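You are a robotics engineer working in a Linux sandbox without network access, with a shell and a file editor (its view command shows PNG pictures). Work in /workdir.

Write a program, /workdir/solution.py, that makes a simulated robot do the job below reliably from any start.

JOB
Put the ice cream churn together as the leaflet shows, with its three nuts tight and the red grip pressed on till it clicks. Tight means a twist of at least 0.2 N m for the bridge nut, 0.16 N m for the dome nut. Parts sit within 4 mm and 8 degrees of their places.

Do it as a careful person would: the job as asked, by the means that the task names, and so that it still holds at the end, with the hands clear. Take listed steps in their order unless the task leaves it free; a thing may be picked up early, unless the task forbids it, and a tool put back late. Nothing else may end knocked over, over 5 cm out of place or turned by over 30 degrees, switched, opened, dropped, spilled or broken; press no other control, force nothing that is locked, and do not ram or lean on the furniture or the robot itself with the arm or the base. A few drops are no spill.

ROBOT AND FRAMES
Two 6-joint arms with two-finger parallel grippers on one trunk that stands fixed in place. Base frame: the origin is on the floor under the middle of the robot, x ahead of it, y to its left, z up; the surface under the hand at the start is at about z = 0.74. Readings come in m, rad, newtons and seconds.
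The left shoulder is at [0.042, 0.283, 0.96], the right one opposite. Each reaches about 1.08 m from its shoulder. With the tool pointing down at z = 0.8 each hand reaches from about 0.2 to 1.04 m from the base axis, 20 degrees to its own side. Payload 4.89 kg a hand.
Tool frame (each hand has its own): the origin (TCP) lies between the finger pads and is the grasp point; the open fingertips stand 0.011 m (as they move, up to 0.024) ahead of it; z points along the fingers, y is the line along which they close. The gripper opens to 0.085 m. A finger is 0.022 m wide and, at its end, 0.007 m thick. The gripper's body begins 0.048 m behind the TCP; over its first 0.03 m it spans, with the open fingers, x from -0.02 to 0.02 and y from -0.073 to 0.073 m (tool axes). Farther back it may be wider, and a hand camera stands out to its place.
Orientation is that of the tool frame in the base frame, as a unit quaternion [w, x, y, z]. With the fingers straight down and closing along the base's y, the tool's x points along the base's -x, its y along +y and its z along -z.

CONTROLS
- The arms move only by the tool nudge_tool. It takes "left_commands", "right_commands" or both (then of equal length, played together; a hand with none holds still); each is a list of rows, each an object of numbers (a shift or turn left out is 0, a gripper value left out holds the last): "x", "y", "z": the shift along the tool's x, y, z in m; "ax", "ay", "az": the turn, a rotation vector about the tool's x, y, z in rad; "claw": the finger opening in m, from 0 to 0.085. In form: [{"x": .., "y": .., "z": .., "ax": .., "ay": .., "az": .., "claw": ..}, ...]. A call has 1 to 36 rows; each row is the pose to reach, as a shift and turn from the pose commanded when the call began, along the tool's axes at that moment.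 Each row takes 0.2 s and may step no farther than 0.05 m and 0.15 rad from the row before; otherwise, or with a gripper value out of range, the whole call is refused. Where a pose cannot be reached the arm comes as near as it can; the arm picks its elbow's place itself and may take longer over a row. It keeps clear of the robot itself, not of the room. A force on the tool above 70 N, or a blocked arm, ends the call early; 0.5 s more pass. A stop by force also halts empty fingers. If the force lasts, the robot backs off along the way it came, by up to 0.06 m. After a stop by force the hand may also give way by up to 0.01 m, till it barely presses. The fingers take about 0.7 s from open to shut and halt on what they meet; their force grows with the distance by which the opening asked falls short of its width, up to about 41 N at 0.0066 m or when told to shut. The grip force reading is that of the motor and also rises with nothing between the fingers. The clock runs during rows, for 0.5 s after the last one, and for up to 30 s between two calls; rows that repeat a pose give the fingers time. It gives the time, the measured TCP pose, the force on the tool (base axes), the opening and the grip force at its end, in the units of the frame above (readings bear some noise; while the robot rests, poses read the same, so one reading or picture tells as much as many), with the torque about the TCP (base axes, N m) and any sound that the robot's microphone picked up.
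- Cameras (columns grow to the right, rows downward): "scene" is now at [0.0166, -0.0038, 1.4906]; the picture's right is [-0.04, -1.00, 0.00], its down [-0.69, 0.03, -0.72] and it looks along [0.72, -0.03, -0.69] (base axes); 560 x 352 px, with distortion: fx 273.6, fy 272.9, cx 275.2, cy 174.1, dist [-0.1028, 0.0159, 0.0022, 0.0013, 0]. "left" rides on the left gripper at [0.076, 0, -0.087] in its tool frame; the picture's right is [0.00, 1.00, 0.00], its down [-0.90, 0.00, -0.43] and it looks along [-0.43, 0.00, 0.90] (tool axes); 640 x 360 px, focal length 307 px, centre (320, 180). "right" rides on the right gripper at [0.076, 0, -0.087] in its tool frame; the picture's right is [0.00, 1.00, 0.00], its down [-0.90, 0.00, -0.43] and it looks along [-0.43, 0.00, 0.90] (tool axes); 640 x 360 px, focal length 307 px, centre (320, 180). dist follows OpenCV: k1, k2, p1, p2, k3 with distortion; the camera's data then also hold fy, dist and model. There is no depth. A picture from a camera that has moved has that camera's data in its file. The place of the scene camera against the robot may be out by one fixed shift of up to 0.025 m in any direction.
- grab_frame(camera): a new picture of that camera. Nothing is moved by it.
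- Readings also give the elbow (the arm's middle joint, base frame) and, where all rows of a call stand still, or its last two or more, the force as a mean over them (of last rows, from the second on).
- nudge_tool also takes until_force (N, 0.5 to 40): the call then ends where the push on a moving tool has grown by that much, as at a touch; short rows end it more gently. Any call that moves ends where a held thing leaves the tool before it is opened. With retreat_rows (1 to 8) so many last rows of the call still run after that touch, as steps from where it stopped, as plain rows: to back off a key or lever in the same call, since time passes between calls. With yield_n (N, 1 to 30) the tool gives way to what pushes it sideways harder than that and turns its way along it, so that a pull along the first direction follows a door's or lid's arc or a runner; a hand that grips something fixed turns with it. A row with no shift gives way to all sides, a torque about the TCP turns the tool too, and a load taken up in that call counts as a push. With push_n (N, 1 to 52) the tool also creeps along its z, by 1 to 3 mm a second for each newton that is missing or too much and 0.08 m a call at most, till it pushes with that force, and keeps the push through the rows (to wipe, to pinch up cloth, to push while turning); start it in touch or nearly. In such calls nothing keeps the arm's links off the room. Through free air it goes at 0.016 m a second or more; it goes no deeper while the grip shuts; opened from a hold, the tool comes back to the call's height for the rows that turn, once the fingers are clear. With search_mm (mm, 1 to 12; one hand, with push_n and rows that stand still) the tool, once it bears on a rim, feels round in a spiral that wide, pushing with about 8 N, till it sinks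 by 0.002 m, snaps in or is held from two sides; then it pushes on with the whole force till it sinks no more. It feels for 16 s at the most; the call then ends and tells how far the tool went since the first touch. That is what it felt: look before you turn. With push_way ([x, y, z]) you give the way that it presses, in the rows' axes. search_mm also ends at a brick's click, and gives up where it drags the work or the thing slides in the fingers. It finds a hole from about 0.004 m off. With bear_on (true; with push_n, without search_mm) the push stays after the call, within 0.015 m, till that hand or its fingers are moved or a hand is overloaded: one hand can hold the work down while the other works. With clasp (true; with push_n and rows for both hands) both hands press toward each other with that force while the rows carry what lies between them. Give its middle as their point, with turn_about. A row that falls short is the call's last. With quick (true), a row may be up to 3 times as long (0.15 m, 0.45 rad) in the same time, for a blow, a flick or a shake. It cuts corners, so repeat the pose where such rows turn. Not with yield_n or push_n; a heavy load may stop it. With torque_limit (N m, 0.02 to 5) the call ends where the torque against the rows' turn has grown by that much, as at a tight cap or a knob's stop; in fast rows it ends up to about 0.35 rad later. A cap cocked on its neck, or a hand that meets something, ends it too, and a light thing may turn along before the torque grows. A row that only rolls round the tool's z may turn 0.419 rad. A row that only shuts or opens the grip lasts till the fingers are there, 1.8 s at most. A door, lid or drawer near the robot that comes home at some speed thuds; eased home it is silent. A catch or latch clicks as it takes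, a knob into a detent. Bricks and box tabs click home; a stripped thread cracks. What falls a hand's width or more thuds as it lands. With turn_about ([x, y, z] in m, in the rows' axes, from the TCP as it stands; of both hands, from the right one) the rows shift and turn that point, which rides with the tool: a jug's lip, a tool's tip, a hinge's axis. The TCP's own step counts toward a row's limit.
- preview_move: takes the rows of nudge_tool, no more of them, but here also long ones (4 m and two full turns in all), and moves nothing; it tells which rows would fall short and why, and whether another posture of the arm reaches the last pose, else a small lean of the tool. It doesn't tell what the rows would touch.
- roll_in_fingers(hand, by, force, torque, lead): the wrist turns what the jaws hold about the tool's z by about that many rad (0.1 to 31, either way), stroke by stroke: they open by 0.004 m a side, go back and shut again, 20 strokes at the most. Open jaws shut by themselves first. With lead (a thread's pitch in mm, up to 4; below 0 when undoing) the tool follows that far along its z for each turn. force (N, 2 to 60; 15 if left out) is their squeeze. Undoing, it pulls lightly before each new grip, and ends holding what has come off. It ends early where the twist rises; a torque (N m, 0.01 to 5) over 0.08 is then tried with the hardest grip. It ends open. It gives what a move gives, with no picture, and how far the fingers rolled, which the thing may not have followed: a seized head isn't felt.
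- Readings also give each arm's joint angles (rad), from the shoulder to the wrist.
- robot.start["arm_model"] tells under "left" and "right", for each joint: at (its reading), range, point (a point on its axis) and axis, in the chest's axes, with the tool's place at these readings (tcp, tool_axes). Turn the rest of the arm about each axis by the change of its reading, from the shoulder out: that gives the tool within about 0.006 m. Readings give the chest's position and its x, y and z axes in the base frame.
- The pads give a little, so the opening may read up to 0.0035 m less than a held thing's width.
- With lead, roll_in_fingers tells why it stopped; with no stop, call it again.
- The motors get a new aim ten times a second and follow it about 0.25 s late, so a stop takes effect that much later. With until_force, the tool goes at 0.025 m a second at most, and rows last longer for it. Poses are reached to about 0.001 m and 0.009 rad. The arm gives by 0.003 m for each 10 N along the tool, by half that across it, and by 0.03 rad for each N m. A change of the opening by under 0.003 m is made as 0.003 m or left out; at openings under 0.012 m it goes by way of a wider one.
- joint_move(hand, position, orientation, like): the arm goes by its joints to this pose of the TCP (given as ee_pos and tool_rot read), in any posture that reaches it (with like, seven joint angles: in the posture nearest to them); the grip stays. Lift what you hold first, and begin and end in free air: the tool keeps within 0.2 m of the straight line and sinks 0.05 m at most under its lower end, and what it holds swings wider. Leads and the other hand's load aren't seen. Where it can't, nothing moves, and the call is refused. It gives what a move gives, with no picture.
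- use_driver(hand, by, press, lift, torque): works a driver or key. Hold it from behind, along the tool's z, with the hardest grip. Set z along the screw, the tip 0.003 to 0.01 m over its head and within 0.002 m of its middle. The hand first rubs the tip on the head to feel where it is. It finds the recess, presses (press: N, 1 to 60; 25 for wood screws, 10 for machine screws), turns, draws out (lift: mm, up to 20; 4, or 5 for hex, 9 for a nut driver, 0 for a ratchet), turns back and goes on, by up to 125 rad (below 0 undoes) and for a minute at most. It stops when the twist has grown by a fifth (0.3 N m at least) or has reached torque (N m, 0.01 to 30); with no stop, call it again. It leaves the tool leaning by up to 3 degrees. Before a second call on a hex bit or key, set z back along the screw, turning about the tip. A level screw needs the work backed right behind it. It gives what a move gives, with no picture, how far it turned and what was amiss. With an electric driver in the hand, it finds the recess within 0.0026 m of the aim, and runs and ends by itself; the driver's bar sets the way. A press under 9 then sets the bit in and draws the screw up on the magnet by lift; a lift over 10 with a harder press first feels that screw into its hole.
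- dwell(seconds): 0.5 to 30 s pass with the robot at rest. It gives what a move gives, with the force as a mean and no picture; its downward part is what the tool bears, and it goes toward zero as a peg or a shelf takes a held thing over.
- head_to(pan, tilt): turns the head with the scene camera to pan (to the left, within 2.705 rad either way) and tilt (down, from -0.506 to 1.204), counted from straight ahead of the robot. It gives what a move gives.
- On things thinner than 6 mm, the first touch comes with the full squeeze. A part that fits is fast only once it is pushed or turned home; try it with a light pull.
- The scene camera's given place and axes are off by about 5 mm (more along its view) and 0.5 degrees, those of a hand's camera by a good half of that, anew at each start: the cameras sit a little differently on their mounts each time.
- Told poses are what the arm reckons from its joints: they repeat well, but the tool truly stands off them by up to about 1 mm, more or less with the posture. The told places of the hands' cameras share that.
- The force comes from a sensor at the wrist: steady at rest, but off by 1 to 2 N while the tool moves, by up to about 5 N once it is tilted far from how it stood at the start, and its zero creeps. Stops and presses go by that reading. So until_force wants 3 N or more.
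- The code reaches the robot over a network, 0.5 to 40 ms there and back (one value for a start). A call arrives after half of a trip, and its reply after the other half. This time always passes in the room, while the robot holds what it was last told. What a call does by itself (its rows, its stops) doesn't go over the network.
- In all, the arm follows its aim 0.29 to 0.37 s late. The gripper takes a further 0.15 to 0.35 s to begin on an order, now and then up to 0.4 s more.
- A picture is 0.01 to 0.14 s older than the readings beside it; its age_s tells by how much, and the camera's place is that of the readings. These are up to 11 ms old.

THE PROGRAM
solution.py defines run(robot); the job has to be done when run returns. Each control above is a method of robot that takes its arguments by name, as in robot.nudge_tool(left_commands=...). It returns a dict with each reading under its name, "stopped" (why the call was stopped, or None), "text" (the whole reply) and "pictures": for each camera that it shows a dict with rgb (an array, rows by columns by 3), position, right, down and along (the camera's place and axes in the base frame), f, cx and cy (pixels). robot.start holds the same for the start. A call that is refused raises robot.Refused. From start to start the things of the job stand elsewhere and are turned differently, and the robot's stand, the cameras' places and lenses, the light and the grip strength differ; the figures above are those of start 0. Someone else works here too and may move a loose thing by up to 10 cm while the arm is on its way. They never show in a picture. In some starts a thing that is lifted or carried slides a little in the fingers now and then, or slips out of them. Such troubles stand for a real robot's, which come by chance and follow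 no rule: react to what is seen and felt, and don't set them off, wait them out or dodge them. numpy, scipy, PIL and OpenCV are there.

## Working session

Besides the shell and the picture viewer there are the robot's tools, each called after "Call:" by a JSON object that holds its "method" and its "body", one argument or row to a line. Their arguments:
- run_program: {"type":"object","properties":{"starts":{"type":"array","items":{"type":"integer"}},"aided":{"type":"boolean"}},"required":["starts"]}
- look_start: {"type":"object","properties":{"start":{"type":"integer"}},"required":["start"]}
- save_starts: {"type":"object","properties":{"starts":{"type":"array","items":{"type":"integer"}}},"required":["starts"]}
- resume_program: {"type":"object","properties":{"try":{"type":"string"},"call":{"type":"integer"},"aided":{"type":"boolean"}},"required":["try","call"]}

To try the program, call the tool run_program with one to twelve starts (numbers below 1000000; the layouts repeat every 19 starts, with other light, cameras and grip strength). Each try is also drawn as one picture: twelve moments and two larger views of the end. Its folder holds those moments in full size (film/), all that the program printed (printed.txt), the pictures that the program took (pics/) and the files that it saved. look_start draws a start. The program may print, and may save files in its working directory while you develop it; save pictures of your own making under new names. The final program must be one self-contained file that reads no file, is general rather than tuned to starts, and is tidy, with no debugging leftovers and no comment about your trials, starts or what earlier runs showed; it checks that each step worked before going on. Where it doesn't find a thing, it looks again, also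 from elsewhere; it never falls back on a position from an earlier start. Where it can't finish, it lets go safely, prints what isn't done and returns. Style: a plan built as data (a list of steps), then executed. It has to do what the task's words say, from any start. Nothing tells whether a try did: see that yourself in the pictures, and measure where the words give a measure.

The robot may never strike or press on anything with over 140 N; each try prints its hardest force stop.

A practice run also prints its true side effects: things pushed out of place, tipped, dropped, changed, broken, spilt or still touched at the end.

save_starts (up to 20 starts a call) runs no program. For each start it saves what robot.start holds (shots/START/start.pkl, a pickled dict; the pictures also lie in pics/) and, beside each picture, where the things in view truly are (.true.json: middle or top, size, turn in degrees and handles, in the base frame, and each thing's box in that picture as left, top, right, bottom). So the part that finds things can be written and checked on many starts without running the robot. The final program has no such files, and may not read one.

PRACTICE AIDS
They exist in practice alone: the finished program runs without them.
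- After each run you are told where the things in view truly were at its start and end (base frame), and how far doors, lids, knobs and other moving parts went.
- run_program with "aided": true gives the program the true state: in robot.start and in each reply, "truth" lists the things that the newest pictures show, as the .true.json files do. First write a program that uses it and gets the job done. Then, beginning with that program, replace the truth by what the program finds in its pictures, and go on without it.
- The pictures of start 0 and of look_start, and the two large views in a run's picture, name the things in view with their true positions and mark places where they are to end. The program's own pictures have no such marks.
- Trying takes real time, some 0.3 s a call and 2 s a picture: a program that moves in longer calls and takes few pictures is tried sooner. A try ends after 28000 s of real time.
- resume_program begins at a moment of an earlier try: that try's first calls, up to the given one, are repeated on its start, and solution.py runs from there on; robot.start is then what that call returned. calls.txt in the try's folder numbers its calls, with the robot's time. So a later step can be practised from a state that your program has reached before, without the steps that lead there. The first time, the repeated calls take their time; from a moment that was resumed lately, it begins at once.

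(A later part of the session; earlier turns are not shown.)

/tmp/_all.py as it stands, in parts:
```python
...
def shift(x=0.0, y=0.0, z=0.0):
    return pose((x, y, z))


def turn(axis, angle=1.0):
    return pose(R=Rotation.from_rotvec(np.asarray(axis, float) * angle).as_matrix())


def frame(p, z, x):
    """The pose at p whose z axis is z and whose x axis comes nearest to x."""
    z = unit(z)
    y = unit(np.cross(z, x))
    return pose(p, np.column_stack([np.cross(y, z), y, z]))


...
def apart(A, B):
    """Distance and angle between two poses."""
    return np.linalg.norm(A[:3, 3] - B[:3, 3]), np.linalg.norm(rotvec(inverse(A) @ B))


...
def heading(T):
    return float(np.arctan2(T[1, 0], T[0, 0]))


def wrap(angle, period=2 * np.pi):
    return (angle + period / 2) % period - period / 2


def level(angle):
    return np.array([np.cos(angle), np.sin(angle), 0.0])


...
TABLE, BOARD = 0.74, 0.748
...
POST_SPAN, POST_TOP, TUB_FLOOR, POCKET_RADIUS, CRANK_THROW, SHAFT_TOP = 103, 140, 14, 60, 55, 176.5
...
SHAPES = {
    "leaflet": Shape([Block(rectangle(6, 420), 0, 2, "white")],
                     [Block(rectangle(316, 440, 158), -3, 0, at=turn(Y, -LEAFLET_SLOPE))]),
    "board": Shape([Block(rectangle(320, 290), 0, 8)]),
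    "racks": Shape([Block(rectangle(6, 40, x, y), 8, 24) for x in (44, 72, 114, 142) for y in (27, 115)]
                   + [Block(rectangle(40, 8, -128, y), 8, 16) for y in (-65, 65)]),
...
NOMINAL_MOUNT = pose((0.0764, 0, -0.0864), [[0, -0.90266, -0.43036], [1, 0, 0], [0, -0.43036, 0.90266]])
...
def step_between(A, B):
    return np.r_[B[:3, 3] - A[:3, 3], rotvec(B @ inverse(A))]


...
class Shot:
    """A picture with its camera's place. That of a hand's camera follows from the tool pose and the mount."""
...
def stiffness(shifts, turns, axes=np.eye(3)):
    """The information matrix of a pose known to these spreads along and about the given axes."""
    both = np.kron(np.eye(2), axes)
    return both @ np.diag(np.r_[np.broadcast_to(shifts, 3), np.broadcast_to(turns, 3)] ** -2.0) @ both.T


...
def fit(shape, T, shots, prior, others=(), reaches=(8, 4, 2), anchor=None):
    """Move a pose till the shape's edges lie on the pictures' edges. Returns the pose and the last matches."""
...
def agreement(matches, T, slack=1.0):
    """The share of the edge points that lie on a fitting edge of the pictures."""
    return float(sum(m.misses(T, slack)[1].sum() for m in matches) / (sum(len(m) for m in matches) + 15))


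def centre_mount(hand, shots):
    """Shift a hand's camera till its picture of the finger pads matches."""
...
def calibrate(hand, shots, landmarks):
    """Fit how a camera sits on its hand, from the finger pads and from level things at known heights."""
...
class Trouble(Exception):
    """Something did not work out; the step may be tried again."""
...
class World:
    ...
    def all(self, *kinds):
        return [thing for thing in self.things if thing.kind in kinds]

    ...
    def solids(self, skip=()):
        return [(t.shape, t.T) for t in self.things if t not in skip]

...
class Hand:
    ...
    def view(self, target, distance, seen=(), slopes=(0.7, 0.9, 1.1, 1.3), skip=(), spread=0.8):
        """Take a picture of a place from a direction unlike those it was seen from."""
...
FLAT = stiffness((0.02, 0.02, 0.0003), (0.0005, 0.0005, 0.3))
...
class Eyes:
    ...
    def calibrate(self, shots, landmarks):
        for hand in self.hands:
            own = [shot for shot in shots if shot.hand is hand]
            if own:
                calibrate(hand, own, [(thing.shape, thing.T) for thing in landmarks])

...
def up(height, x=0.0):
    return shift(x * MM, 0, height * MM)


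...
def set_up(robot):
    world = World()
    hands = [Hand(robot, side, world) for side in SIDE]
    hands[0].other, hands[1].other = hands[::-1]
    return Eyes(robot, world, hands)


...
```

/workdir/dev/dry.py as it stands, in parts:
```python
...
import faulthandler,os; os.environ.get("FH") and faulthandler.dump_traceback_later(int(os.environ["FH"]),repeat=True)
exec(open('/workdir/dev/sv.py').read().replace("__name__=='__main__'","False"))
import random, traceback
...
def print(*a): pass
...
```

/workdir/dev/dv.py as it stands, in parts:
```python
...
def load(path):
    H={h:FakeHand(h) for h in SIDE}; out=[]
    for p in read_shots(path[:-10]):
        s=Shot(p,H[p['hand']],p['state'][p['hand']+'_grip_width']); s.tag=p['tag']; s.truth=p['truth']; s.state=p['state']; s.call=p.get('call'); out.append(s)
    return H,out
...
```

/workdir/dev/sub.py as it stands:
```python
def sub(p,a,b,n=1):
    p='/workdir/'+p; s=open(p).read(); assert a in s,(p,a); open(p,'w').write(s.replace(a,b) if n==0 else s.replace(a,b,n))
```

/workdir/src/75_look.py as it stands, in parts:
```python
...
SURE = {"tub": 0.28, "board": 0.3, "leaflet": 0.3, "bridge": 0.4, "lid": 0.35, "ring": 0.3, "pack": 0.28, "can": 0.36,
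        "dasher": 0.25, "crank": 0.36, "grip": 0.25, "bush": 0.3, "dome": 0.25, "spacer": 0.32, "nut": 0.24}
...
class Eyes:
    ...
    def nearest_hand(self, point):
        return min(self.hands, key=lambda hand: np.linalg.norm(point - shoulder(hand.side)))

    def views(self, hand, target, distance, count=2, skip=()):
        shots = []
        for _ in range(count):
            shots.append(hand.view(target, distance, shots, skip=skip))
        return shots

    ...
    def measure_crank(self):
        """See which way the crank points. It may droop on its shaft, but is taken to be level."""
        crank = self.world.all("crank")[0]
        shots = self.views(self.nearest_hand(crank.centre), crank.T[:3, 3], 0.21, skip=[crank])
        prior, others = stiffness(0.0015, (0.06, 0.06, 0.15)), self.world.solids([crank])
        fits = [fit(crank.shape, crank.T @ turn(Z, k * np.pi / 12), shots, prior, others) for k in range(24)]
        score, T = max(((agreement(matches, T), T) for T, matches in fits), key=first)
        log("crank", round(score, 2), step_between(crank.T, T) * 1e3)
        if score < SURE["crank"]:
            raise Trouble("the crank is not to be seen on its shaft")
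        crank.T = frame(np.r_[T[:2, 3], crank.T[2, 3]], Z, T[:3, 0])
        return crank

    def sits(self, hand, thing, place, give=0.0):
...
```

View /workdir/v/m.png

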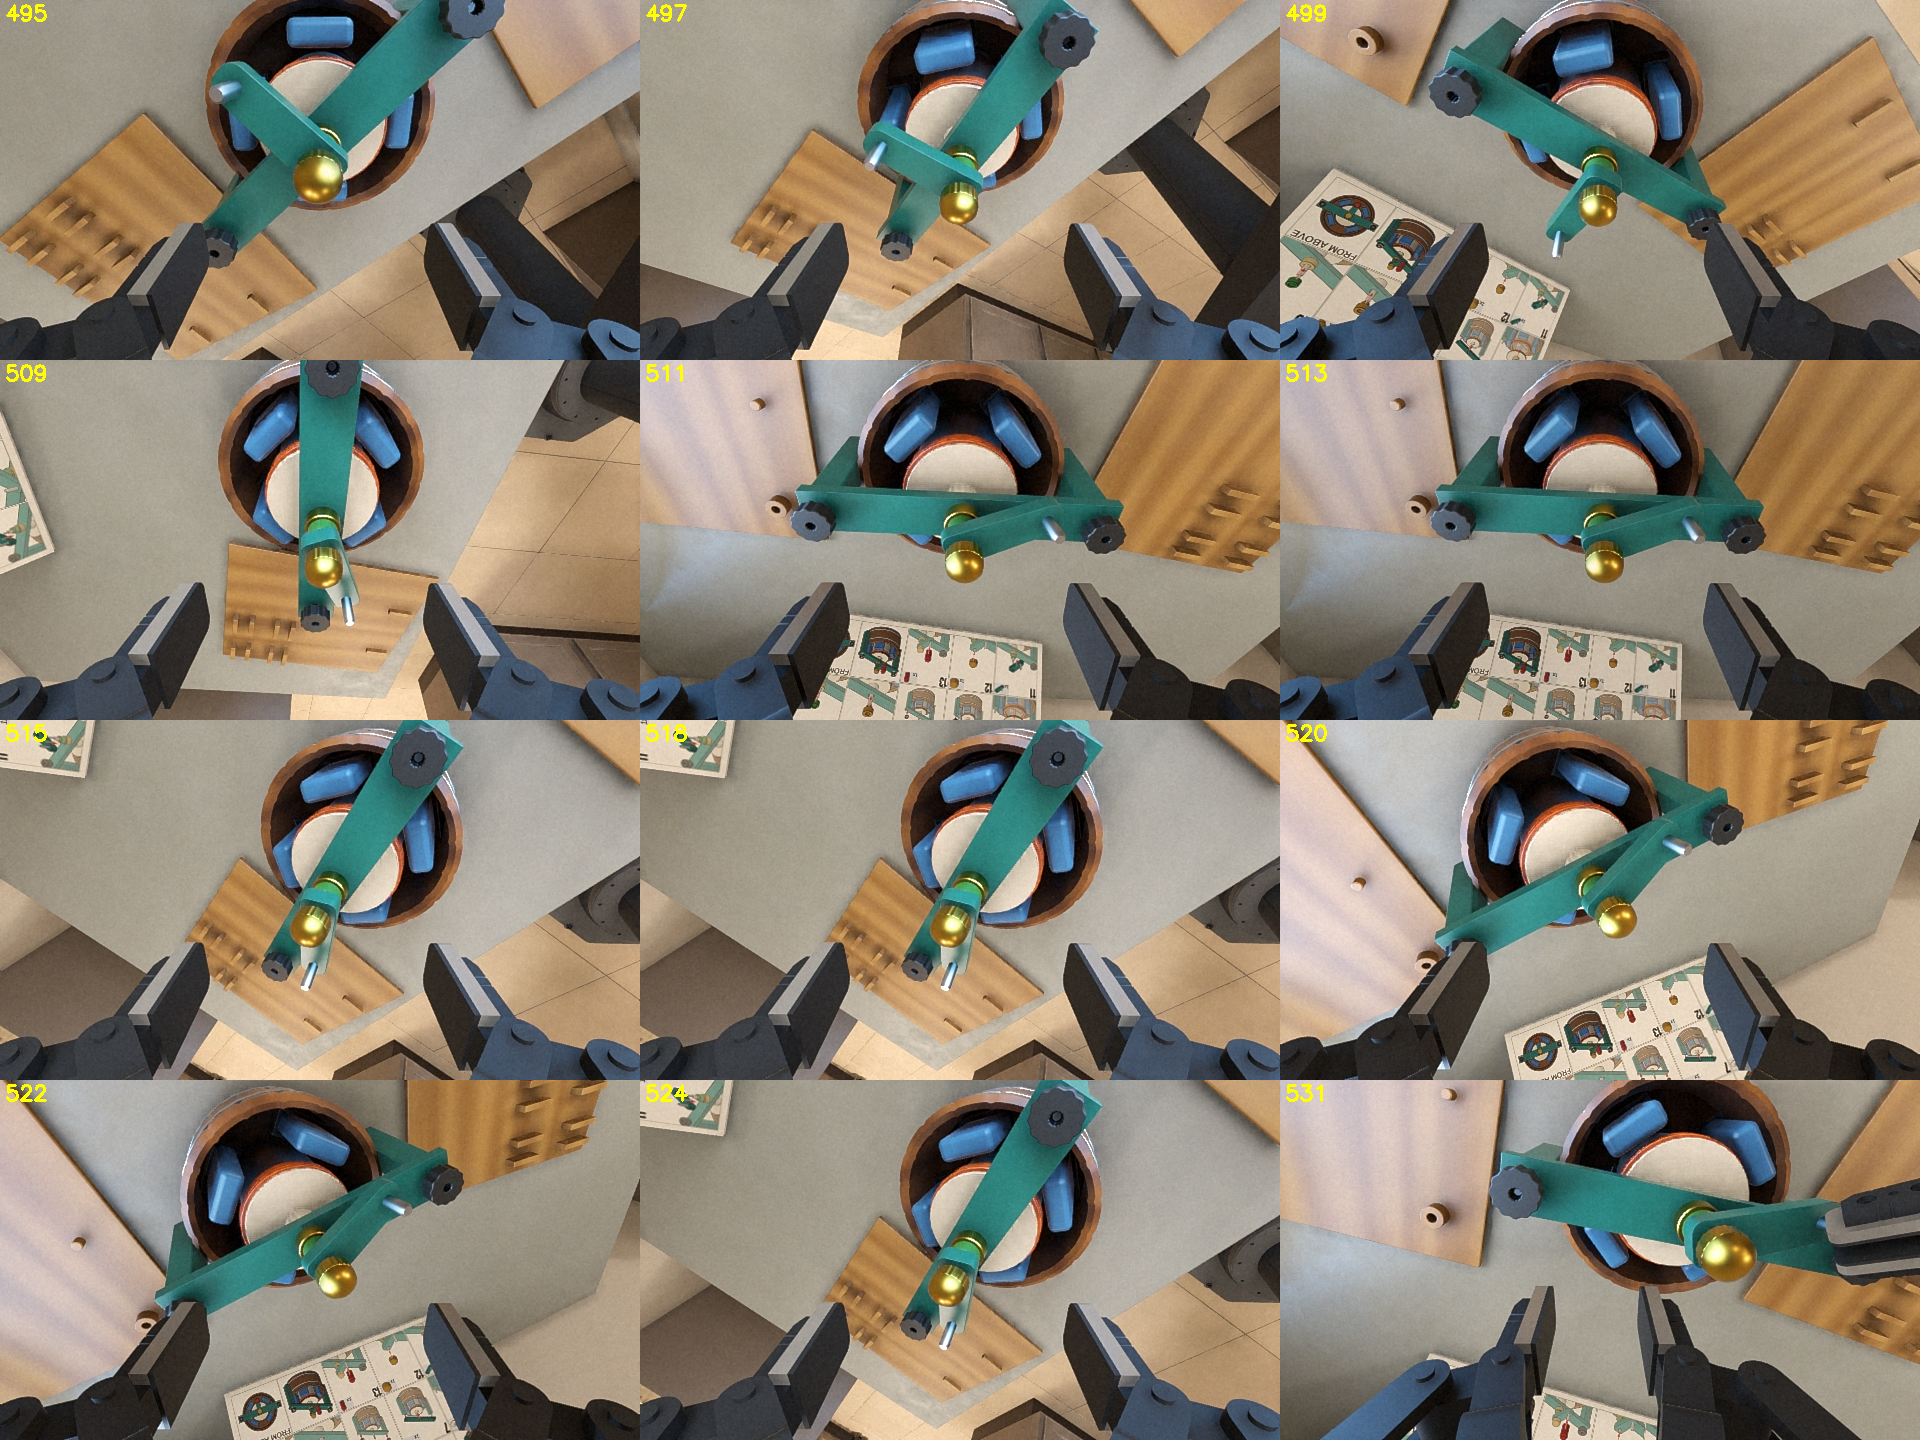

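```bash
cd /workdir; sed -n 28,60p src/40_vision.py; sed -n 76,204p src/75_look.py; sed -n 20,62p src/86_crank.py
```

```text
def step_between(A, B):
    return np.r_[B[:3, 3] - A[:3, 3], rotvec(B @ inverse(A))]


def grain_of(image):
    """The run of an image's edges: at each pixel the doubled angle of its slope, as a vector of length 0 to 1."""
    across, down = (cv2.Sobel(image, cv2.CV_32F, *order, scale=1 / 8) for order in ((1, 0), (0, 1)))
    xx, yy, xy = ((a * b).sum(-1) for a, b in ((across, across), (down, down), (across, down)))
    return np.dstack([xx - yy, 2 * xy]) / (xx + yy + EDGE_CONTRAST ** 2)[..., None]


def doubled(normals):
    return np.stack([normals[..., 0] ** 2 - normals[..., 1] ** 2, 2 * normals[..., 0] * normals[..., 1]], -1)


class Shot:
    """A picture with its camera's place. That of a hand's camera follows from the tool pose and the mount."""

    def __init__(self, picture, hand=None, opening=WIDE_OPEN):
        self.hand, self.opening, self.screens = hand, opening, []
        self.rgb = np.ascontiguousarray(np.asarray(picture["rgb"])[..., :3])
        self.focal, self.middle = picture["f"], np.array([picture["cx"], picture["cy"]]) - 0.5
        if "dist" in picture:
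            lens, pinhole = (np.array([[self.focal, 0, self.middle[0]], [0, fy, self.middle[1]], [0, 0, 1]])
                             for fy in (picture["fy"], self.focal))
            self.rgb = cv2.undistort(self.rgb, lens, np.array(picture["dist"], float), None, pinhole)
        self.smooth = cv2.GaussianBlur(self.rgb.astype(np.float32), (0, 0), 0.7)
        axes = Rotation.from_matrix(np.column_stack([picture[k] for k in ("right", "down", "along")]))
        self.tool = pose(picture["position"], axes.as_matrix()) @ inverse(NOMINAL_MOUNT)
        self.masks, self.grains = {}, {}

    @property
    def calibrate(self, shots, landmarks):
        for hand in self.hands:
            own = [shot for shot in shots if shot.hand is hand]
            if own:
                calibrate(hand, own, [(thing.shape, thing.T) for thing in landmarks])

    def nearest_hand(self, point):
        return min(self.hands, key=lambda hand: np.linalg.norm(point - shoulder(hand.side)))

    def views(self, hand, target, distance, count=2, skip=()):
        shots = []
        for _ in range(count):
            shots.append(hand.view(target, distance, shots, skip=skip))
        return shots

    def search(self, thing, shots, around, span):
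        """Look for a thing in a square round a place."""
        view = PlanView(shots, shift(around[0] - span, around[1] - span, TABLE), 2 * span, 2 * span)
        flat = self.world.all("board", "racks", "holders")
        return sightings(thing.kind, view, self.world.solids([thing]), self.world.solids([thing, *flat]))

    def refit(self, thing, shots):
        """Fit a loose thing closely. One that is seen to lie flat is taken to lie quite flat."""
        others = self.world.solids([thing])
        T, matches = fit(thing.shape, thing.T, shots, stiffness(0.004, 0.15), others, (4, 2, 1.5))
        score = agreement(matches, T)
        upward = max(np.vstack([T[:3, :3].T, -T[:3, :3].T]), key=lambda axis: axis[2])
        if angle_between(upward, Z) < 0.2 and (thing.kind in TURNS or abs(T[2, 2]) > 0.9):
            levelling = turn(unit(np.cross(upward, Z)), angle_between(upward, Z))
            guess = about(carry(T, thing.shape.centre), levelling) @ T
            flat, matches = fit(thing.shape, guess, shots, stiffness(0.004, (0.0005, 0.0005, 0.15)), others, (2, 1.5))
            if agreement(matches, flat) > 0.9 * score:
                T, score = flat, agreement(matches, flat)
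        thing.T = squared_up(thing.kind, T)
        return score

    def look_closely(self, thing):
        """Fit a loose thing at or next to its known place. Returns the pictures, or None if it is not there."""
        shots = self.views(self.nearest_hand(thing.centre), thing.centre, 0.15 + thing.shape.radius, skip=[thing])
        score, T = self.search(thing, shots, thing.centre, 0.024 + thing.shape.radius / 4)[0]
        before = thing.T
        known = self.refit(thing, shots)
        if score > 1.1 * known * max(0.6, plausibility(thing.kind, thing.T, self.world.solids([thing]))):
            thing.T = T
            known = self.refit(thing, shots)
        log("locate", thing.kind, round(score, 2), round(known, 2), thing.centre, round(np.degrees(lean(thing.T))), round(lowest(thing.kind, thing.T), 4))
        self.tell_from_twin(thing, known, shots)
        thing.lost = known < SURE[thing.kind]
        if thing.lost:
            thing.T = before
        return None if thing.lost else shots

    def tell_from_twin(self, thing, score, shots):
        """The two brass parts look alike from afar. If one turns out to be the other, their names are swapped."""
        kind, others = TWINS.get(thing.kind), self.world.solids([thing])
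        if kind and not any(twin.fitted for twin in self.world.all(kind)):
            rival, T = best_fit(kind, all_rests(kind, thing.centre, others), shots, others)
            log("twin", round(rival, 2))
            if rival > max(1.05 * score, SURE[kind]):
                for twin in self.world.all(kind):
                    twin.kind = thing.kind
                thing.kind, thing.T, thing.lost = kind, T, False
                raise Trouble(f"the {kind} was mistaken for the {TWINS[kind]}")

    def look_around(self, thing, span):
        """Look for a lost thing near where it was, keeping clear of wherever it may be; with no span, all over the table.
        Returns close pictures of it, or None."""
        world, before, around = self.world, thing.T, thing.centre
        tall = min(2 * thing.shape.radius, 0.18) / MM
        unseen = Thing("unseen", shift(*around[:2], TABLE), 0, Shape([rod(100 + tall / 2, 0, tall)]))
        world.things.append(unseen)
        try:
            if span:
                shots = self.views(self.nearest_hand(around), around, 0.2 + span / 2, 2 + int(span / 0.15), [unseen, thing])
            else:
                survey = Survey(self)
                shots = [survey.look() for _ in range(10)]
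        except NoView:
            return None
        finally:
            world.things.remove(unseen)
        for score, T in self.search(thing, shots, around if span else carry(world.table, 0.3 * X), span or 0.65)[:2]:
            log("search", thing.kind, span, round(score, 2))
            if score > 0.75 * SURE[thing.kind]:
                thing.T = T
                if close := self.look_closely(thing):
                    return close
        thing.T = before
        return None

    def locate(self, thing, spans=(0.18, 0.35, None)):
        """Look at a loose thing closely, and ever more widely if it is not where it was. Returns the close pictures."""
        shots = None if thing.lost else self.look_closely(thing)
        for span in spans:
            shots = shots or self.look_around(thing, span)
        if not shots:
            raise Trouble(f"the {thing.kind} is not to be seen")
        for other in self.world.loose():
            if other is not thing and gap_from_above(other.skin, thing.skin) < 0.15:
                self.follow(other, shots)
        return shots

    def follow(self, thing, shots):
        """If the pictures show a thing's place but not the thing, see whether they show it close by."""
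        T, matches = fit(thing.shape, thing.T, shots, stiffness(0.003, 0.05), self.world.solids([thing]), (4, 2))
        if any(len(match) > match.total / 2 for match in matches) and agreement(matches, T) < SURE[thing.kind]:
            score, T = self.search(thing, shots, thing.centre, 0.12)[0]
            log("neighbour", thing.kind, round(score, 2), thing.centre, carry(T, thing.shape.centre))
            if score > 1.3 * SURE[thing.kind]:
                thing.T = squared_up(thing.kind, T)

    def hunt(self, kind):
        """Look all over the table for a part that has not been seen yet."""
        thing = Thing(kind, self.world.table @ shift(0.7))
        thing.lost = True
        self.locate(thing, [None])
        self.world.things.append(thing)
        return thing

    def measure_tub(self):
        """Measure the tub from all sides, and by it how the cameras sit."""
        tub, shots = self.world.all("tub")[0], []
        for hand in self.hands:
            if np.linalg.norm(tub.centre - shoulder(hand.side)) < 0.95:
                shots += self.views(hand, tub.centre, 0.25, 3, [tub])
        tub.T = fit(tub.shape, tub.T, shots, FLAT, (), (12, 6, 3))[0]
        self.calibrate(shots, [tub])
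        tub.T, matches = fit(tub.shape, tub.T, shots, stiffness((0.003, 0.003, 0.001), (0.0005, 0.0005, 0.02)), (), (2, 1.5))
        tub.margin = 0


@contextlib.contextmanager
def pin_forked(hand, tool):
    """Keep the crank's pin between a hand's fingers, loosely enough for the crank to settle."""
    hand.travel(tool @ shift(z=-APPROACH), FORK_OPEN)
    try:
        stopped = hand.line(tool, 0.004, until_force=TOUCH) or hand.set_fingers(0.0)
        log("forked", stopped, hand.opening, hand.force)
        if stopped or not 0.002 < hand.opening < FORK_SLACK:
            raise Trouble("the fingers missed the crank's pin")
        hand.set_fingers(FORK_SLACK)
        with hand.staying():
            yield
    finally:
        let_go(hand, FORK_OPEN)


def swing_crank(eyes, crank, angle):
    plan = plan_fork(eyes.hands, crank, angle)
    if not plan:
        raise Trouble("no hand can swing the crank")
    hand, tools = plan
    with pin_forked(hand, tools[0]):
        hand.play([*tools, tools[-1]], until_force=12)
        crank.T = crank.T @ turn(Z, angle)
    eyes.measure_crank()


def plan_steadying(crank, screwers):
    """For one of the hands' ways to screw on the shaft, how the other hand steadies the crank and how far that has to
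    be swung first."""
    for swing in np.radians(sorted(range(-150, 181, 30), key=abs)):
        for hand, tool in screwers:
            joints = joints_for(hand.side, tool)
            swept = np.vstack([hand.balls(tool @ turn(Z, k * np.pi / 8), joints, 0.036) for k in range(16)])
            with crank.as_if_at(crank.T @ turn(Z, swing)):
                plan = plan_fork([hand.other], crank, keep_off=swept)
            if plan and (not swing or plan_fork([hand, hand.other], crank, swing)):
                return swing, hand, tool, plan[1][0]
    raise Trouble("no hand can steady the crank")
```

```bash
cd /workdir; sed -n 86,290p src/40_vision.py; cat dev/sv.py | head -40
```

```text
    def blank_out(self, balls):
        """Take what the balls cover as not shown."""
        depths = carry(inverse(self.camera), balls[:, :3])[:, 2]
        for pixel, radius, depth in zip(self.pixels(balls[:, :3]), balls[:, 3], depths):
            if depth > radius:
                cv2.circle(self.clear_view(), pixel.astype(int).tolist(), int(1.1 * self.focal * radius / depth) + 3, 0, -1)

    def cover(self, shape, T):
        """The part of the picture that a shape covers, taking each of its solids as convex."""
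        covered = np.zeros(self.rgb.shape[:2], np.float32)
        for solid in shape.solids:
            pixels = np.clip(self.pixels(carry(T, solid.samples[::3, 0])), -3000, 3000)
            cv2.fillConvexPoly(covered, cv2.convexHull(np.round(pixels * 8).astype(np.int32)), 1, shift=3)
        return covered

    def mask(self, paint):
        if paint not in self.masks:
            red, green, blue = np.moveaxis(self.smooth, -1, 0)
            light = np.maximum(np.maximum(red, green), blue)
            warm, tint = (red - blue) / (light + 20), (green - (red + blue) / 2) / (light + 20)
            self.masks[paint] = PAINTS[paint](warm, tint, light / 255).astype(np.float32)
        return self.masks[paint]

    def grain(self, blur):
        if blur not in self.grains:
            self.grains[blur] = cv2.GaussianBlur(grain_of(self.smooth), (0, 0), blur).astype(np.float16)
        return self.grains[blur].astype(np.float32)

    def fingers(self):
        return [(finger_shape(round(self.opening / MM)), self.tool)] if self.hand else []

    def inside(self, pixels, border=3):
        height, width = self.rgb.shape[:2]
        return ((pixels >= border) & (pixels <= (width - 1 - border, height - 1 - border))).all(-1)

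    def faces(self, shape, T):
        """Whether any of a shape may be in the picture."""
        depth = carry(inverse(self.camera), carry(T, shape.centre))[2]
        return depth > 0.02 and self.inside(self.pixels(carry(T, shape.centre)), -1.3 * shape.radius / depth * self.focal)

    def hidden(self, points, things):
        """Which points lie behind one of the things."""
        eye = self.camera[:3, 3]
        reach = np.linalg.norm(points - eye, axis=1)
        rays = (points - eye) / reach[:, None]
        met = np.full(len(points), np.inf)
        for shape, T in things:
            to = carry(T, shape.centre) - eye
            if len(rays) and to @ to - (rays @ to).max() ** 2 < shape.radius ** 2:
                met = np.minimum(met, depth_of(shape.solids, carry(inverse(T), eye), rays @ T[:3, :3]))
        return met < reach - 1.5 * MM


def sample(image, pixels):
    """An image's values at an (n, m, 2) array of pixel places."""
    pixels = np.asarray(pixels, np.float32)
    return cv2.remap(image, pixels[..., 0], pixels[..., 1], cv2.INTER_LINEAR, borderMode=cv2.BORDER_REPLICATE)


class Match:
    """A shape's visible edge points in one picture, each with the picture's edges that lie near it."""

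    def __init__(self, shot, shape, T, reach, others=(), spacing=3.0, strictness=0.75):
        self.shot = shot
        eye = carry(inverse(T), shot.camera[:3, 3])
        scale = np.linalg.norm(eye - shape.centre) / shot.focal
        points, along, out, paints, outline = shape.edges(eye, max(spacing * scale, shape.radius / 40))
        self.total = max(len(points), 1)
        world = carry(T, points)
        pixels = shot.pixels(world)
        keep = np.flatnonzero(shot.inside(pixels))
        keep = keep[~shot.hidden(world[keep], others)]
        self.points, self.pixels, paints, outline = points[keep], pixels[keep], paints[keep], outline[keep]
        self.outline = outline
        if not len(keep):
            return
        tangent = unit(shot.pixels(carry(T, self.points + MM * along[keep])) - self.pixels)
        self.normals = tangent[:, ::-1] * (1, -1)
        away = shot.pixels(carry(T, self.points + MM * out[keep])) - self.pixels
        self.normals *= np.where((self.normals * away).sum(1) < 0, -1, 1)[:, None]

        steps = np.arange(-np.ceil(reach) - 2.5, np.ceil(reach) + 2.6, 0.5)
        line = self.pixels[:, None] + steps[:, None] * self.normals[:, None]
        one, other = (sample(shot.smooth, line + sign * tangent[:, None]) for sign in (-1, 1))
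        colour = (one + other + sample(shot.smooth, line)) / 3
        rise = np.linalg.norm(colour[:, 2:] - colour[:, :-2], axis=-1)
        slant = np.linalg.norm(one - other, axis=-1)[:, 1:-1] / 2
        before, here, after = rise[:, 3:-5], rise[:, 4:-4], rise[:, 5:-3]
        peak = (here >= before) & (here > after)
        bend = np.minimum(before - 2 * here + after, -1e-6)
        self.offsets = steps[5:-5] + np.where(peak, 0.25 * (before - after) / bend, 0)
        straight = here ** 2 / (here ** 2 + 4 * slant[:, 4:-4] ** 2 + 1e-6)
        self.quality = peak * straight * here ** 2 / (here ** 2 + EDGE_CONTRAST ** 2)
        for paint in set(paints) - {""}:
            rows = paints == paint
            cover = sample(shot.mask(paint), line[rows])
            inner, outer = cover[:, 1:-9], cover[:, 9:-1]
            fits = np.where(outline[rows, None], inner * (1 - 0.7 * outer), 0.8 * np.maximum(inner, outer))
            self.quality[rows] *= 1 - strictness * (1 - fits)

    def __len__(self):
        return len(self.points)

    def misses(self, T, sigma):
        """For each point, how far its likeliest edge lies from it at pose T, and how sure that edge is."""
        now = ((self.shot.pixels(carry(T, self.points)) - self.pixels) * self.normals).sum(1)
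        gaps = self.offsets - now[:, None]
        weights = self.quality * np.exp(-0.5 * (gaps / sigma) ** 2)
        best = weights.argmax(1)[:, None]
        return np.take_along_axis(gaps, best, 1)[:, 0], np.take_along_axis(weights, best, 1)[:, 0]

    def equations(self, T, sigma):
        """Weighted rows for a step of the shape, the same for a step of the camera's mount, and their targets."""
        gaps, weights = self.misses(T, sigma)
        world, camera = carry(T, self.points), self.shot.camera
        q = carry(inverse(camera), world)
        pull = np.column_stack([self.normals, -(self.normals * q[:, :2]).sum(1) / q[:, 2]]) * self.shot.focal / q[:, 2:]
        pull = pull @ camera[:3, :3].T
        weights = np.sqrt(weights * min(1.0, 40 / len(self)))[:, None] / (0.35 + 0.15 * sigma)
        by_shape = np.hstack([pull, np.cross(world - T[:3, 3], pull)])
        axes = self.shot.tool[:3, :3]
        by_mount = -np.hstack([pull @ axes, np.cross(world - camera[:3, 3], pull) @ axes])
        return by_shape * weights, by_mount * weights, gaps * weights[:, 0]

    def scan(self, poses, blur):
        """For each of many poses near the one matched, how well the picture's edges run along the shape's."""
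        world = self.points @ poses[:, :3, :3].transpose(0, 2, 1) + poses[:, None, :3, 3]
        return (sample(self.shot.grain(blur), self.shot.pixels(world)) * doubled(self.normals)).sum((1, 2))


def stiffness(shifts, turns, axes=np.eye(3)):
    """The information matrix of a pose known to these spreads along and about the given axes."""
    both = np.kron(np.eye(2), axes)
    return both @ np.diag(np.r_[np.broadcast_to(shifts, 3), np.broadcast_to(turns, 3)] ** -2.0) @ both.T


def matches_for(shape, T, shots, reach, others=(), strictness=0.75):
    matches = [Match(shot, shape, T, reach, [*others, *shot.fingers(), *shot.screens], strictness=strictness)
               for shot in shots if shot.faces(shape, T)]
    return [m for m in matches if len(m) > 5]


def fit(shape, T, shots, prior, others=(), reaches=(8, 4, 2), anchor=None):
    """Move a pose till the shape's edges lie on the pictures' edges. Returns the pose and the last matches."""
    anchor = T if anchor is None else anchor
    for reach in reaches:
        matches = matches_for(shape, T, shots, reach, others, 0.75 if reach > 1.9 else 0.3)
        for sigma in np.geomspace(reach * 0.8, reach * 0.4, 5):
            H, g = prior.copy(), prior @ step_between(T, anchor)
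            for match in matches:
                rows, _, targets = match.equations(T, sigma)
                H, g = H + rows.T @ rows, g + rows.T @ targets
            T = nudged(T, np.linalg.solve(H, g))
    return T, matches


def agreement(matches, T, slack=1.0):
    """The share of the edge points that lie on a fitting edge of the pictures."""
    return float(sum(m.misses(T, slack)[1].sum() for m in matches) / (sum(len(m) for m in matches) + 15))


def centre_mount(hand, shots):
    """Shift a hand's camera till its picture of the finger pads matches."""
    for span, blur in ((13, 2.0), (3, 0.7)):
        along = np.linspace(-span, span, 13) * MM
        shifts = np.array([shift(x, y, z) for x in along for y in along for z in along])
        score = sum(Match(s, s.fingers()[0][0], s.tool, 1, spacing=4).scan(s.tool @ shifts, blur) for s in shots)
        hand.mount = moved(hand.mount, -shifts[score.argmax(), :3, 3])


def calibrate(hand, shots, landmarks):
    """Fit how a camera sits on its hand, from the finger pads and from level things at known heights."""
    poses = [T for _, T in landmarks]
    size = 6 * (len(poses) + 1)
    for reach in (5, 3, 2, 1.5):
        pads = [Match(s, s.fingers()[0][0], s.tool, min(reach, 3)) for s in shots if s.opening > 0.08]
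        seen = [matches_for(shape, T, shots, reach) for (shape, _), T in zip(landmarks, poses)]
        for sigma in np.geomspace(reach * 0.7, reach * 0.4, 4):
            H, g = np.zeros((size, size)), np.zeros(size)
            H[:6, :6] = stiffness(0.004, 0.006)
            g[:6] = H[:6, :6] @ step_between(hand.mount, NOMINAL_MOUNT)
            for match in pads:
                _, rows, targets = match.equations(match.shot.tool, min(sigma, 1.2))
                H[:6, :6] += rows.T @ rows
                g[:6] += rows.T @ targets
            for i, (matches, T) in enumerate(zip(seen, poses)):
                own, prior = np.arange(6) + 6 * (i + 1), stiffness((0.01, 0.01, 0.0004), (0.0005, 0.0005, 0.05))
                H[np.ix_(own, own)] += prior
                g[own] += prior @ step_between(T, landmarks[i][1])
                for match in matches:
                    by_shape, by_mount, targets = match.equations(T, sigma)
                    rows, both = np.hstack([by_mount, by_shape]), np.r_[:6, own]
                    H[np.ix_(both, both)] += rows.T @ rows
                    g[both] += rows.T @ targets
            steps = np.linalg.solve(H, g).reshape(-1, 6)
            hand.mount = nudged(hand.mount, steps[0])
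            poses = [nudged(T, step) for T, step in zip(poses, steps[1:])]


exec(open('/workdir/dev/ev.py').read())
RUNS=['008_start%d'%i for i in range(19,29)]+['014_start%d'%i for i in (29,30,31,32,33)]
def survey_of(run):
    P=pickle.load(open(f'/workdir/runs/{run}/start.pkl','rb'))
    class R: start=P
    w=set_up(R); H={h.side:h for h in w.hands}
    S=[Shot(p,H[p['hand']],p['state'][p['hand']+'_grip_width']) for p in read_shots(run) if run.startswith('008') or p['tag'].split()[0]=='0']
    return w,S[:9],Shot(P['pictures']['scene'])
def cached(run):
    class R: start=pickle.load(open(f'/workdir/runs/{run}/start.pkl','rb'))
    w,S=set_up(R),None; d=pickle.load(open(f'/workdir/dev/sv/sv_{run}.pkl','rb')); w.world.table=d['table']
    w.world.things=[Thing(k,T) for k,T in d['things']]
    for h,m in zip(w.hands,d['mounts']): h.mount=m
    return w,S,d['truth']
if __name__=='__main__' and sys.argv[1:2]==['go']:
  for run in sys.argv[2:] or RUNS:
    t=time.time(); w,S,sc=survey_of(run); L=[]
    log=lambda *a: L.append('%s %.2f'%a[1:3])
    miss=w.take_stock(S,sc); tr=first_truth(run)
    print(run,round(time.time()-t),'missing',miss,errors(w.world.things,tr),len(tr),' '.join(L[-9:]),flush=True)
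    pickle.dump(dict(table=w.world.table,things=[(t.kind,t.T) for t in w.world.things],mounts=[h.mount for h in w.hands],truth=tr),open(f'/tmp/sv_{run}.pkl','wb'))
```

```bash
cd /workdir; export OMP_NUM_THREADS=1; cat dev/ev.py | head -20; cat > /tmp/ck.py <<'EOF'
exec(open('/workdir/dev/sv.py').read().replace("__name__=='__main__'","False"))
import json
def pic(run,n):
    f=glob.glob(f'/workdir/runs/{run}/pics/{n}_*.png')[0]; p=json.load(open(f[:-4]+'.json')); p['rgb']=cv2.imread(f)[...,::-1]; return p
class R: start=pickle.load(open('/workdir/runs/008_start19/start.pkl','rb'))
w=set_up(R); h=w.hands[1] if w.hands[1].side=='right' else w.hands[0]
run='021_start135'
S={n:Shot(pic(run,n),h) for n in (497,499,509,511,513,515,518,520,522,524)}
T=shift(.6035,-.528,TABLE)@turn(Z,np.radians(48.3))
centre_mount(h,list(S.values())[:3])
T=fit(SHAPES['tub'],T,list(S.values()),FLAT,(),(12,6,3))[0]
br=T@up(POST_TOP)
calibrate(h,list(S.values()),[(SHAPES['bridge'],br)])
br,m=fit(SHAPES['bridge'],br,list(S.values()),FLAT,(),(4,2)); print(agreement(m,br),br[:3,3],step_between(NOMINAL_MOUNT,h.mount)*1e3)
T=br@up(-POST_TOP); da=T@up(TUB_FLOOR+4)
others=[(SHAPES['tub'],T),(SHAPES['bridge'],br),(SHAPES['dasher'],da),(SHAPES['dome'],da@up(168.6+6.6)),(SHAPES['spacer'],da@up(143.8))]
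C=da@up(157); prior=stiffness(0.0015,(0.06,0.06,0.15))
for pair in ((497,499),(509,511),(513,515),(518,520),(522,524),(509,511,515,520),(509,),(511,),(515,),(520,)):
    shots=[S[n] for n in pair]
    fits=[fit(SHAPES['crank'],C@turn(Z,k*np.pi/12),shots,prior,others) for k in range(24)]
    r=sorted(((agreement(m,T),np.degrees(heading(T))) for T,m in fits),reverse=True)
    riv=next(x for x in r if abs(wrap(np.radians(x[1]-r[0][1]),2*np.pi))>.15)
    print(pair,np.round(r[0],2),np.round(riv,2))
EOF
python3 /tmp/ck.py; grep -h "\] crank" runs/020_*/log.txt | awk '{print $3}' | sort | tr '\n' ' '; grep -n "^def wrap" -A4 src/10*
```

```text
exec(open('/workdir/dev/dv.py').read()); exec(open('/workdir/dev/offline.py').read())
def first_truth(run,upto=('0',)):
    P=pickle.load(open(f'runs/{run}/start.pkl','rb')); out=list(P.get('truth') or [])
    for p in read_shots(run):
        if p['tag'].split(' ')[0] in upto or p['tag']=='' or p['tag']=='survey':
            for t in p['truth'] or []:
                if not any(o['name']==t['name'] and np.linalg.norm(np.subtract(o['centre'],t['centre']))<0.004 for o in out): out.append(t)
    return [t for t in out if t['name'] in NAMES]
def errors(things,truth):
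    bad=[]
    for t in truth:
        k=NAMES[t['name']]; c=[np.linalg.norm(o.centre-t['centre']) for o in things if o.kind==k]
        if not c or min(c)>.006: bad.append((k,t['centre'],t['tilt'],round(min(c,default=9)*1e3)))
    return bad
0.47257181076823623 [ 0.604 -0.528  0.88 ] [-3.224  2.034 -0.253  5.673 -1.551  0.16 ]
(497, 499) [  0.53 139.98] [   0.18 -130.73]
(509, 511) [   0.4  -109.18] [   0.21 -133.92]
(513, 515) [   0.42 -109.91] [   0.19 -133.69]
(518, 520) [   0.43 -110.02] [   0.21 -134.04]
(522, 524) [   0.43 -110.03] [   0.2  -133.83]
(509, 511, 515, 520) [   0.41 -109.48] [   0.21 -133.75]
(509,) [   0.4  -109.49] [   0.27 -133.93]
(511,) [   0.42 -108.46] [   0.22 -121.15]
(515,) [   0.38 -109.84] [   0.26 -133.56]
(520,) [   0.42 -108.33] [   0.21 -120.1 ]
0.43 0.45 0.47 0.48 0.48 0.48 0.48 0.49 0.5 0.5 0.5 0.51 0.51 0.52 0.52 0.52 0.53 0.53 0.53 0.54 0.54 0.55 0.55 0.56 0.57 0.58 82:def wrap(angle, period=2 * np.pi):
83-    return (angle + period / 2) % period - period / 2
84-
85-
86-def level(angle):
```

```bash
cd /workdir; cat > /tmp/e.py <<'EOF'
exec(open('/workdir/dev/sub.py').read())
sub('src/75_look.py','''        """See which way the crank points. It may droop on its shaft, but is taken to be level."""
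        crank = self.world.all("crank")[0]
        shots = self.views(self.nearest_hand(crank.centre), crank.T[:3, 3], 0.21, skip=[crank])
        prior, others = stiffness(0.0015, (0.06, 0.06, 0.15)), self.world.solids([crank])
        fits = [fit(crank.shape, crank.T @ turn(Z, k * np.pi / 12), shots, prior, others) for k in range(24)]
        score, T = max(((agreement(matches, T), T) for T, matches in fits), key=first)
        log("crank", round(score, 2), step_between(crank.T, T) * 1e3)
        if score < SURE["crank"]:
            raise Trouble("the crank is not to be seen on its shaft")
        crank.T = frame(np.r_[T[:2, 3], crank.T[2, 3]], Z, T[:3, 0])
        return crank
''','''        """See which way the crank points, from ever more sides till it fits that way well or much better than any other.
        It may droop on its shaft, but is taken to be level."""
        crank = self.world.all("crank")[0]
        hand, others = self.nearest_hand(crank.centre), self.world.solids([crank])
        shots, prior = self.views(hand, crank.T[:3, 3], 0.21, 1, [crank]), stiffness(0.0015, (0.06, 0.06, 0.15))
        for _ in range(3):
            shots.append(hand.view(crank.T[:3, 3], 0.21, shots, skip=[crank]))
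            fits = [fit(crank.shape, crank.T @ turn(Z, k * np.pi / 12), shots, prior, others) for k in range(24)]
            fits = [(agreement(matches, T), T) for T, matches in fits]
            score, T = max(fits, key=first)
            rival = max(rival for rival, other in fits if apart(other, T)[1] > 0.25)
            log("crank", round(score, 2), round(rival, 2), step_between(crank.T, T) * 1e3)
            if score > np.clip(1.4 * rival, 0.7 * SURE["crank"], SURE["crank"]):
                crank.T = frame(np.r_[T[:2, 3], crank.T[2, 3]], Z, T[:3, 0])
                return crank
        raise Trouble("the crank is not to be seen on its shaft")
''')
EOF
python3 /tmp/e.py; sed -n 60,190p runs/021_start139/calls.txt | awk '{printf "%s:%s:%s ",$1,$2,substr($4,1,1)}'; ls runs/021_start139/pics/*.png | xargs -n1 basename | sed -n 25,80p | tr '\n' ' '
```

```text
60:138.0:g 61:140.6:n 62:140.6:g 63:141.8:n 64:143.6:n 65:145.0:n 66:151.3:n 67:151.3:g 68:153.1:n 69:154.9:n 70:154.9:g 71:159.8:n 72:159.8:g 73:165.7:n 74:165.7:g 75:170.6:n 76:172.2:n 77:172.2:g 78:176.7:n 79:176.7:g 80:178.7:n 81:180.5:n 82:182.7:n 83:184.5:n 84:192.6:n 85:192.6:g 86:196.6:n 87:196.6:g 88:199.1:n 89:200.7:n 90:202.0:n 91:209.8:n 92:212.2:n 93:212.2:g 94:213.9:n 95:215.7:n 96:215.7:g 97:219.0:n 98:219.0:g 99:223.7:n 100:223.7:g 101:228.4:n 102:228.4:g 103:231.7:n 104:231.7:g 105:233.8:n 106:235.7:n 107:237.3:n 108:239.1:n 109:241.3:n 110:247.1:n 111:248.1:n 112:256.1:n 113:259.1:n 114:259.1:g 115:261.1:n 116:263.6:n 117:265.0:n 118:266.8:n 119:268.6:n 120:268.7:g 121:271.5:n 122:271.5:g 123:275.3:n 124:279.1:n 125:279.1:g 126:281.1:n 127:282.9:n 128:285.1:n 129:286.9:n 130:291.0:n 131:291.0:g 132:296.2:n 133:296.2:g 134:301.2:n 135:302.6:n 136:304.0:n 137:311.8:n 138:314.1:n 139:314.1:g 140:315.7:n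 141:317.5:n 142:317.5:g 143:321.7:n 144:321.7:g 145:325.6:n 146:325.6:g 147:329.8:n 148:329.8:g 149:338.6:n 150:341.4:n 151:341.4:g 152:343.4:n 153:345.2:n 154:346.6:n 155:348.4:n 156:350.2:n 157:352.5:n 158:352.5:g 159:357.1:n 160:357.1:g 161:362.0:n 162:362.0:g 163:364.0:n 164:365.8:n 165:367.8:n 166:369.6:n 167:376.0:n 168:377.0:n 169:377.0:g 170:379.1:n 171:381.7:n 172:383.3:n 173:385.1:n 174:386.8:n 175:386.8:g 176:389.8:n 177:389.8:g 178:392.3:n 179:392.3:g 180:394.3:n 181:396.1:n 182:397.7:n 183:399.5:n 184:403.3:n 185:409.9:n 186:409.9:g 187:412.9:n 188:412.9:g 189:414.7:n 190:416.2:n 061_left.png 063_left.png 066_left.png 075_left.png 077_left.png 083_left.png 086_left.png 089_left.png 091_left.png 095_left.png 097_left.png 105_left.png 107_left.png 114_left.png 117_left.png 119_left.png 122_left.png 124_left.png 126_left.png 138_left.png 144_left.png 147_left.png 150_right.png 157_right.png 159_right.png 166_right.png 169_right.png 172_right.png 174_left.png 176_left.png 180_left.png 187_left.png 189_left.png 192_left.png 199_left.png 206_left.png 208_left.png 210_left.png 218_left.png 220_left.png 226_left.png 230_left.png 233_left.png 235_left.png 237_left.png 239_left.png 242_left.png 250_left.png 255_left.png 259_left.png 263_left.png 266_left.png 269_left.png 272_right.png 275_right.png 277_right.png 
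```

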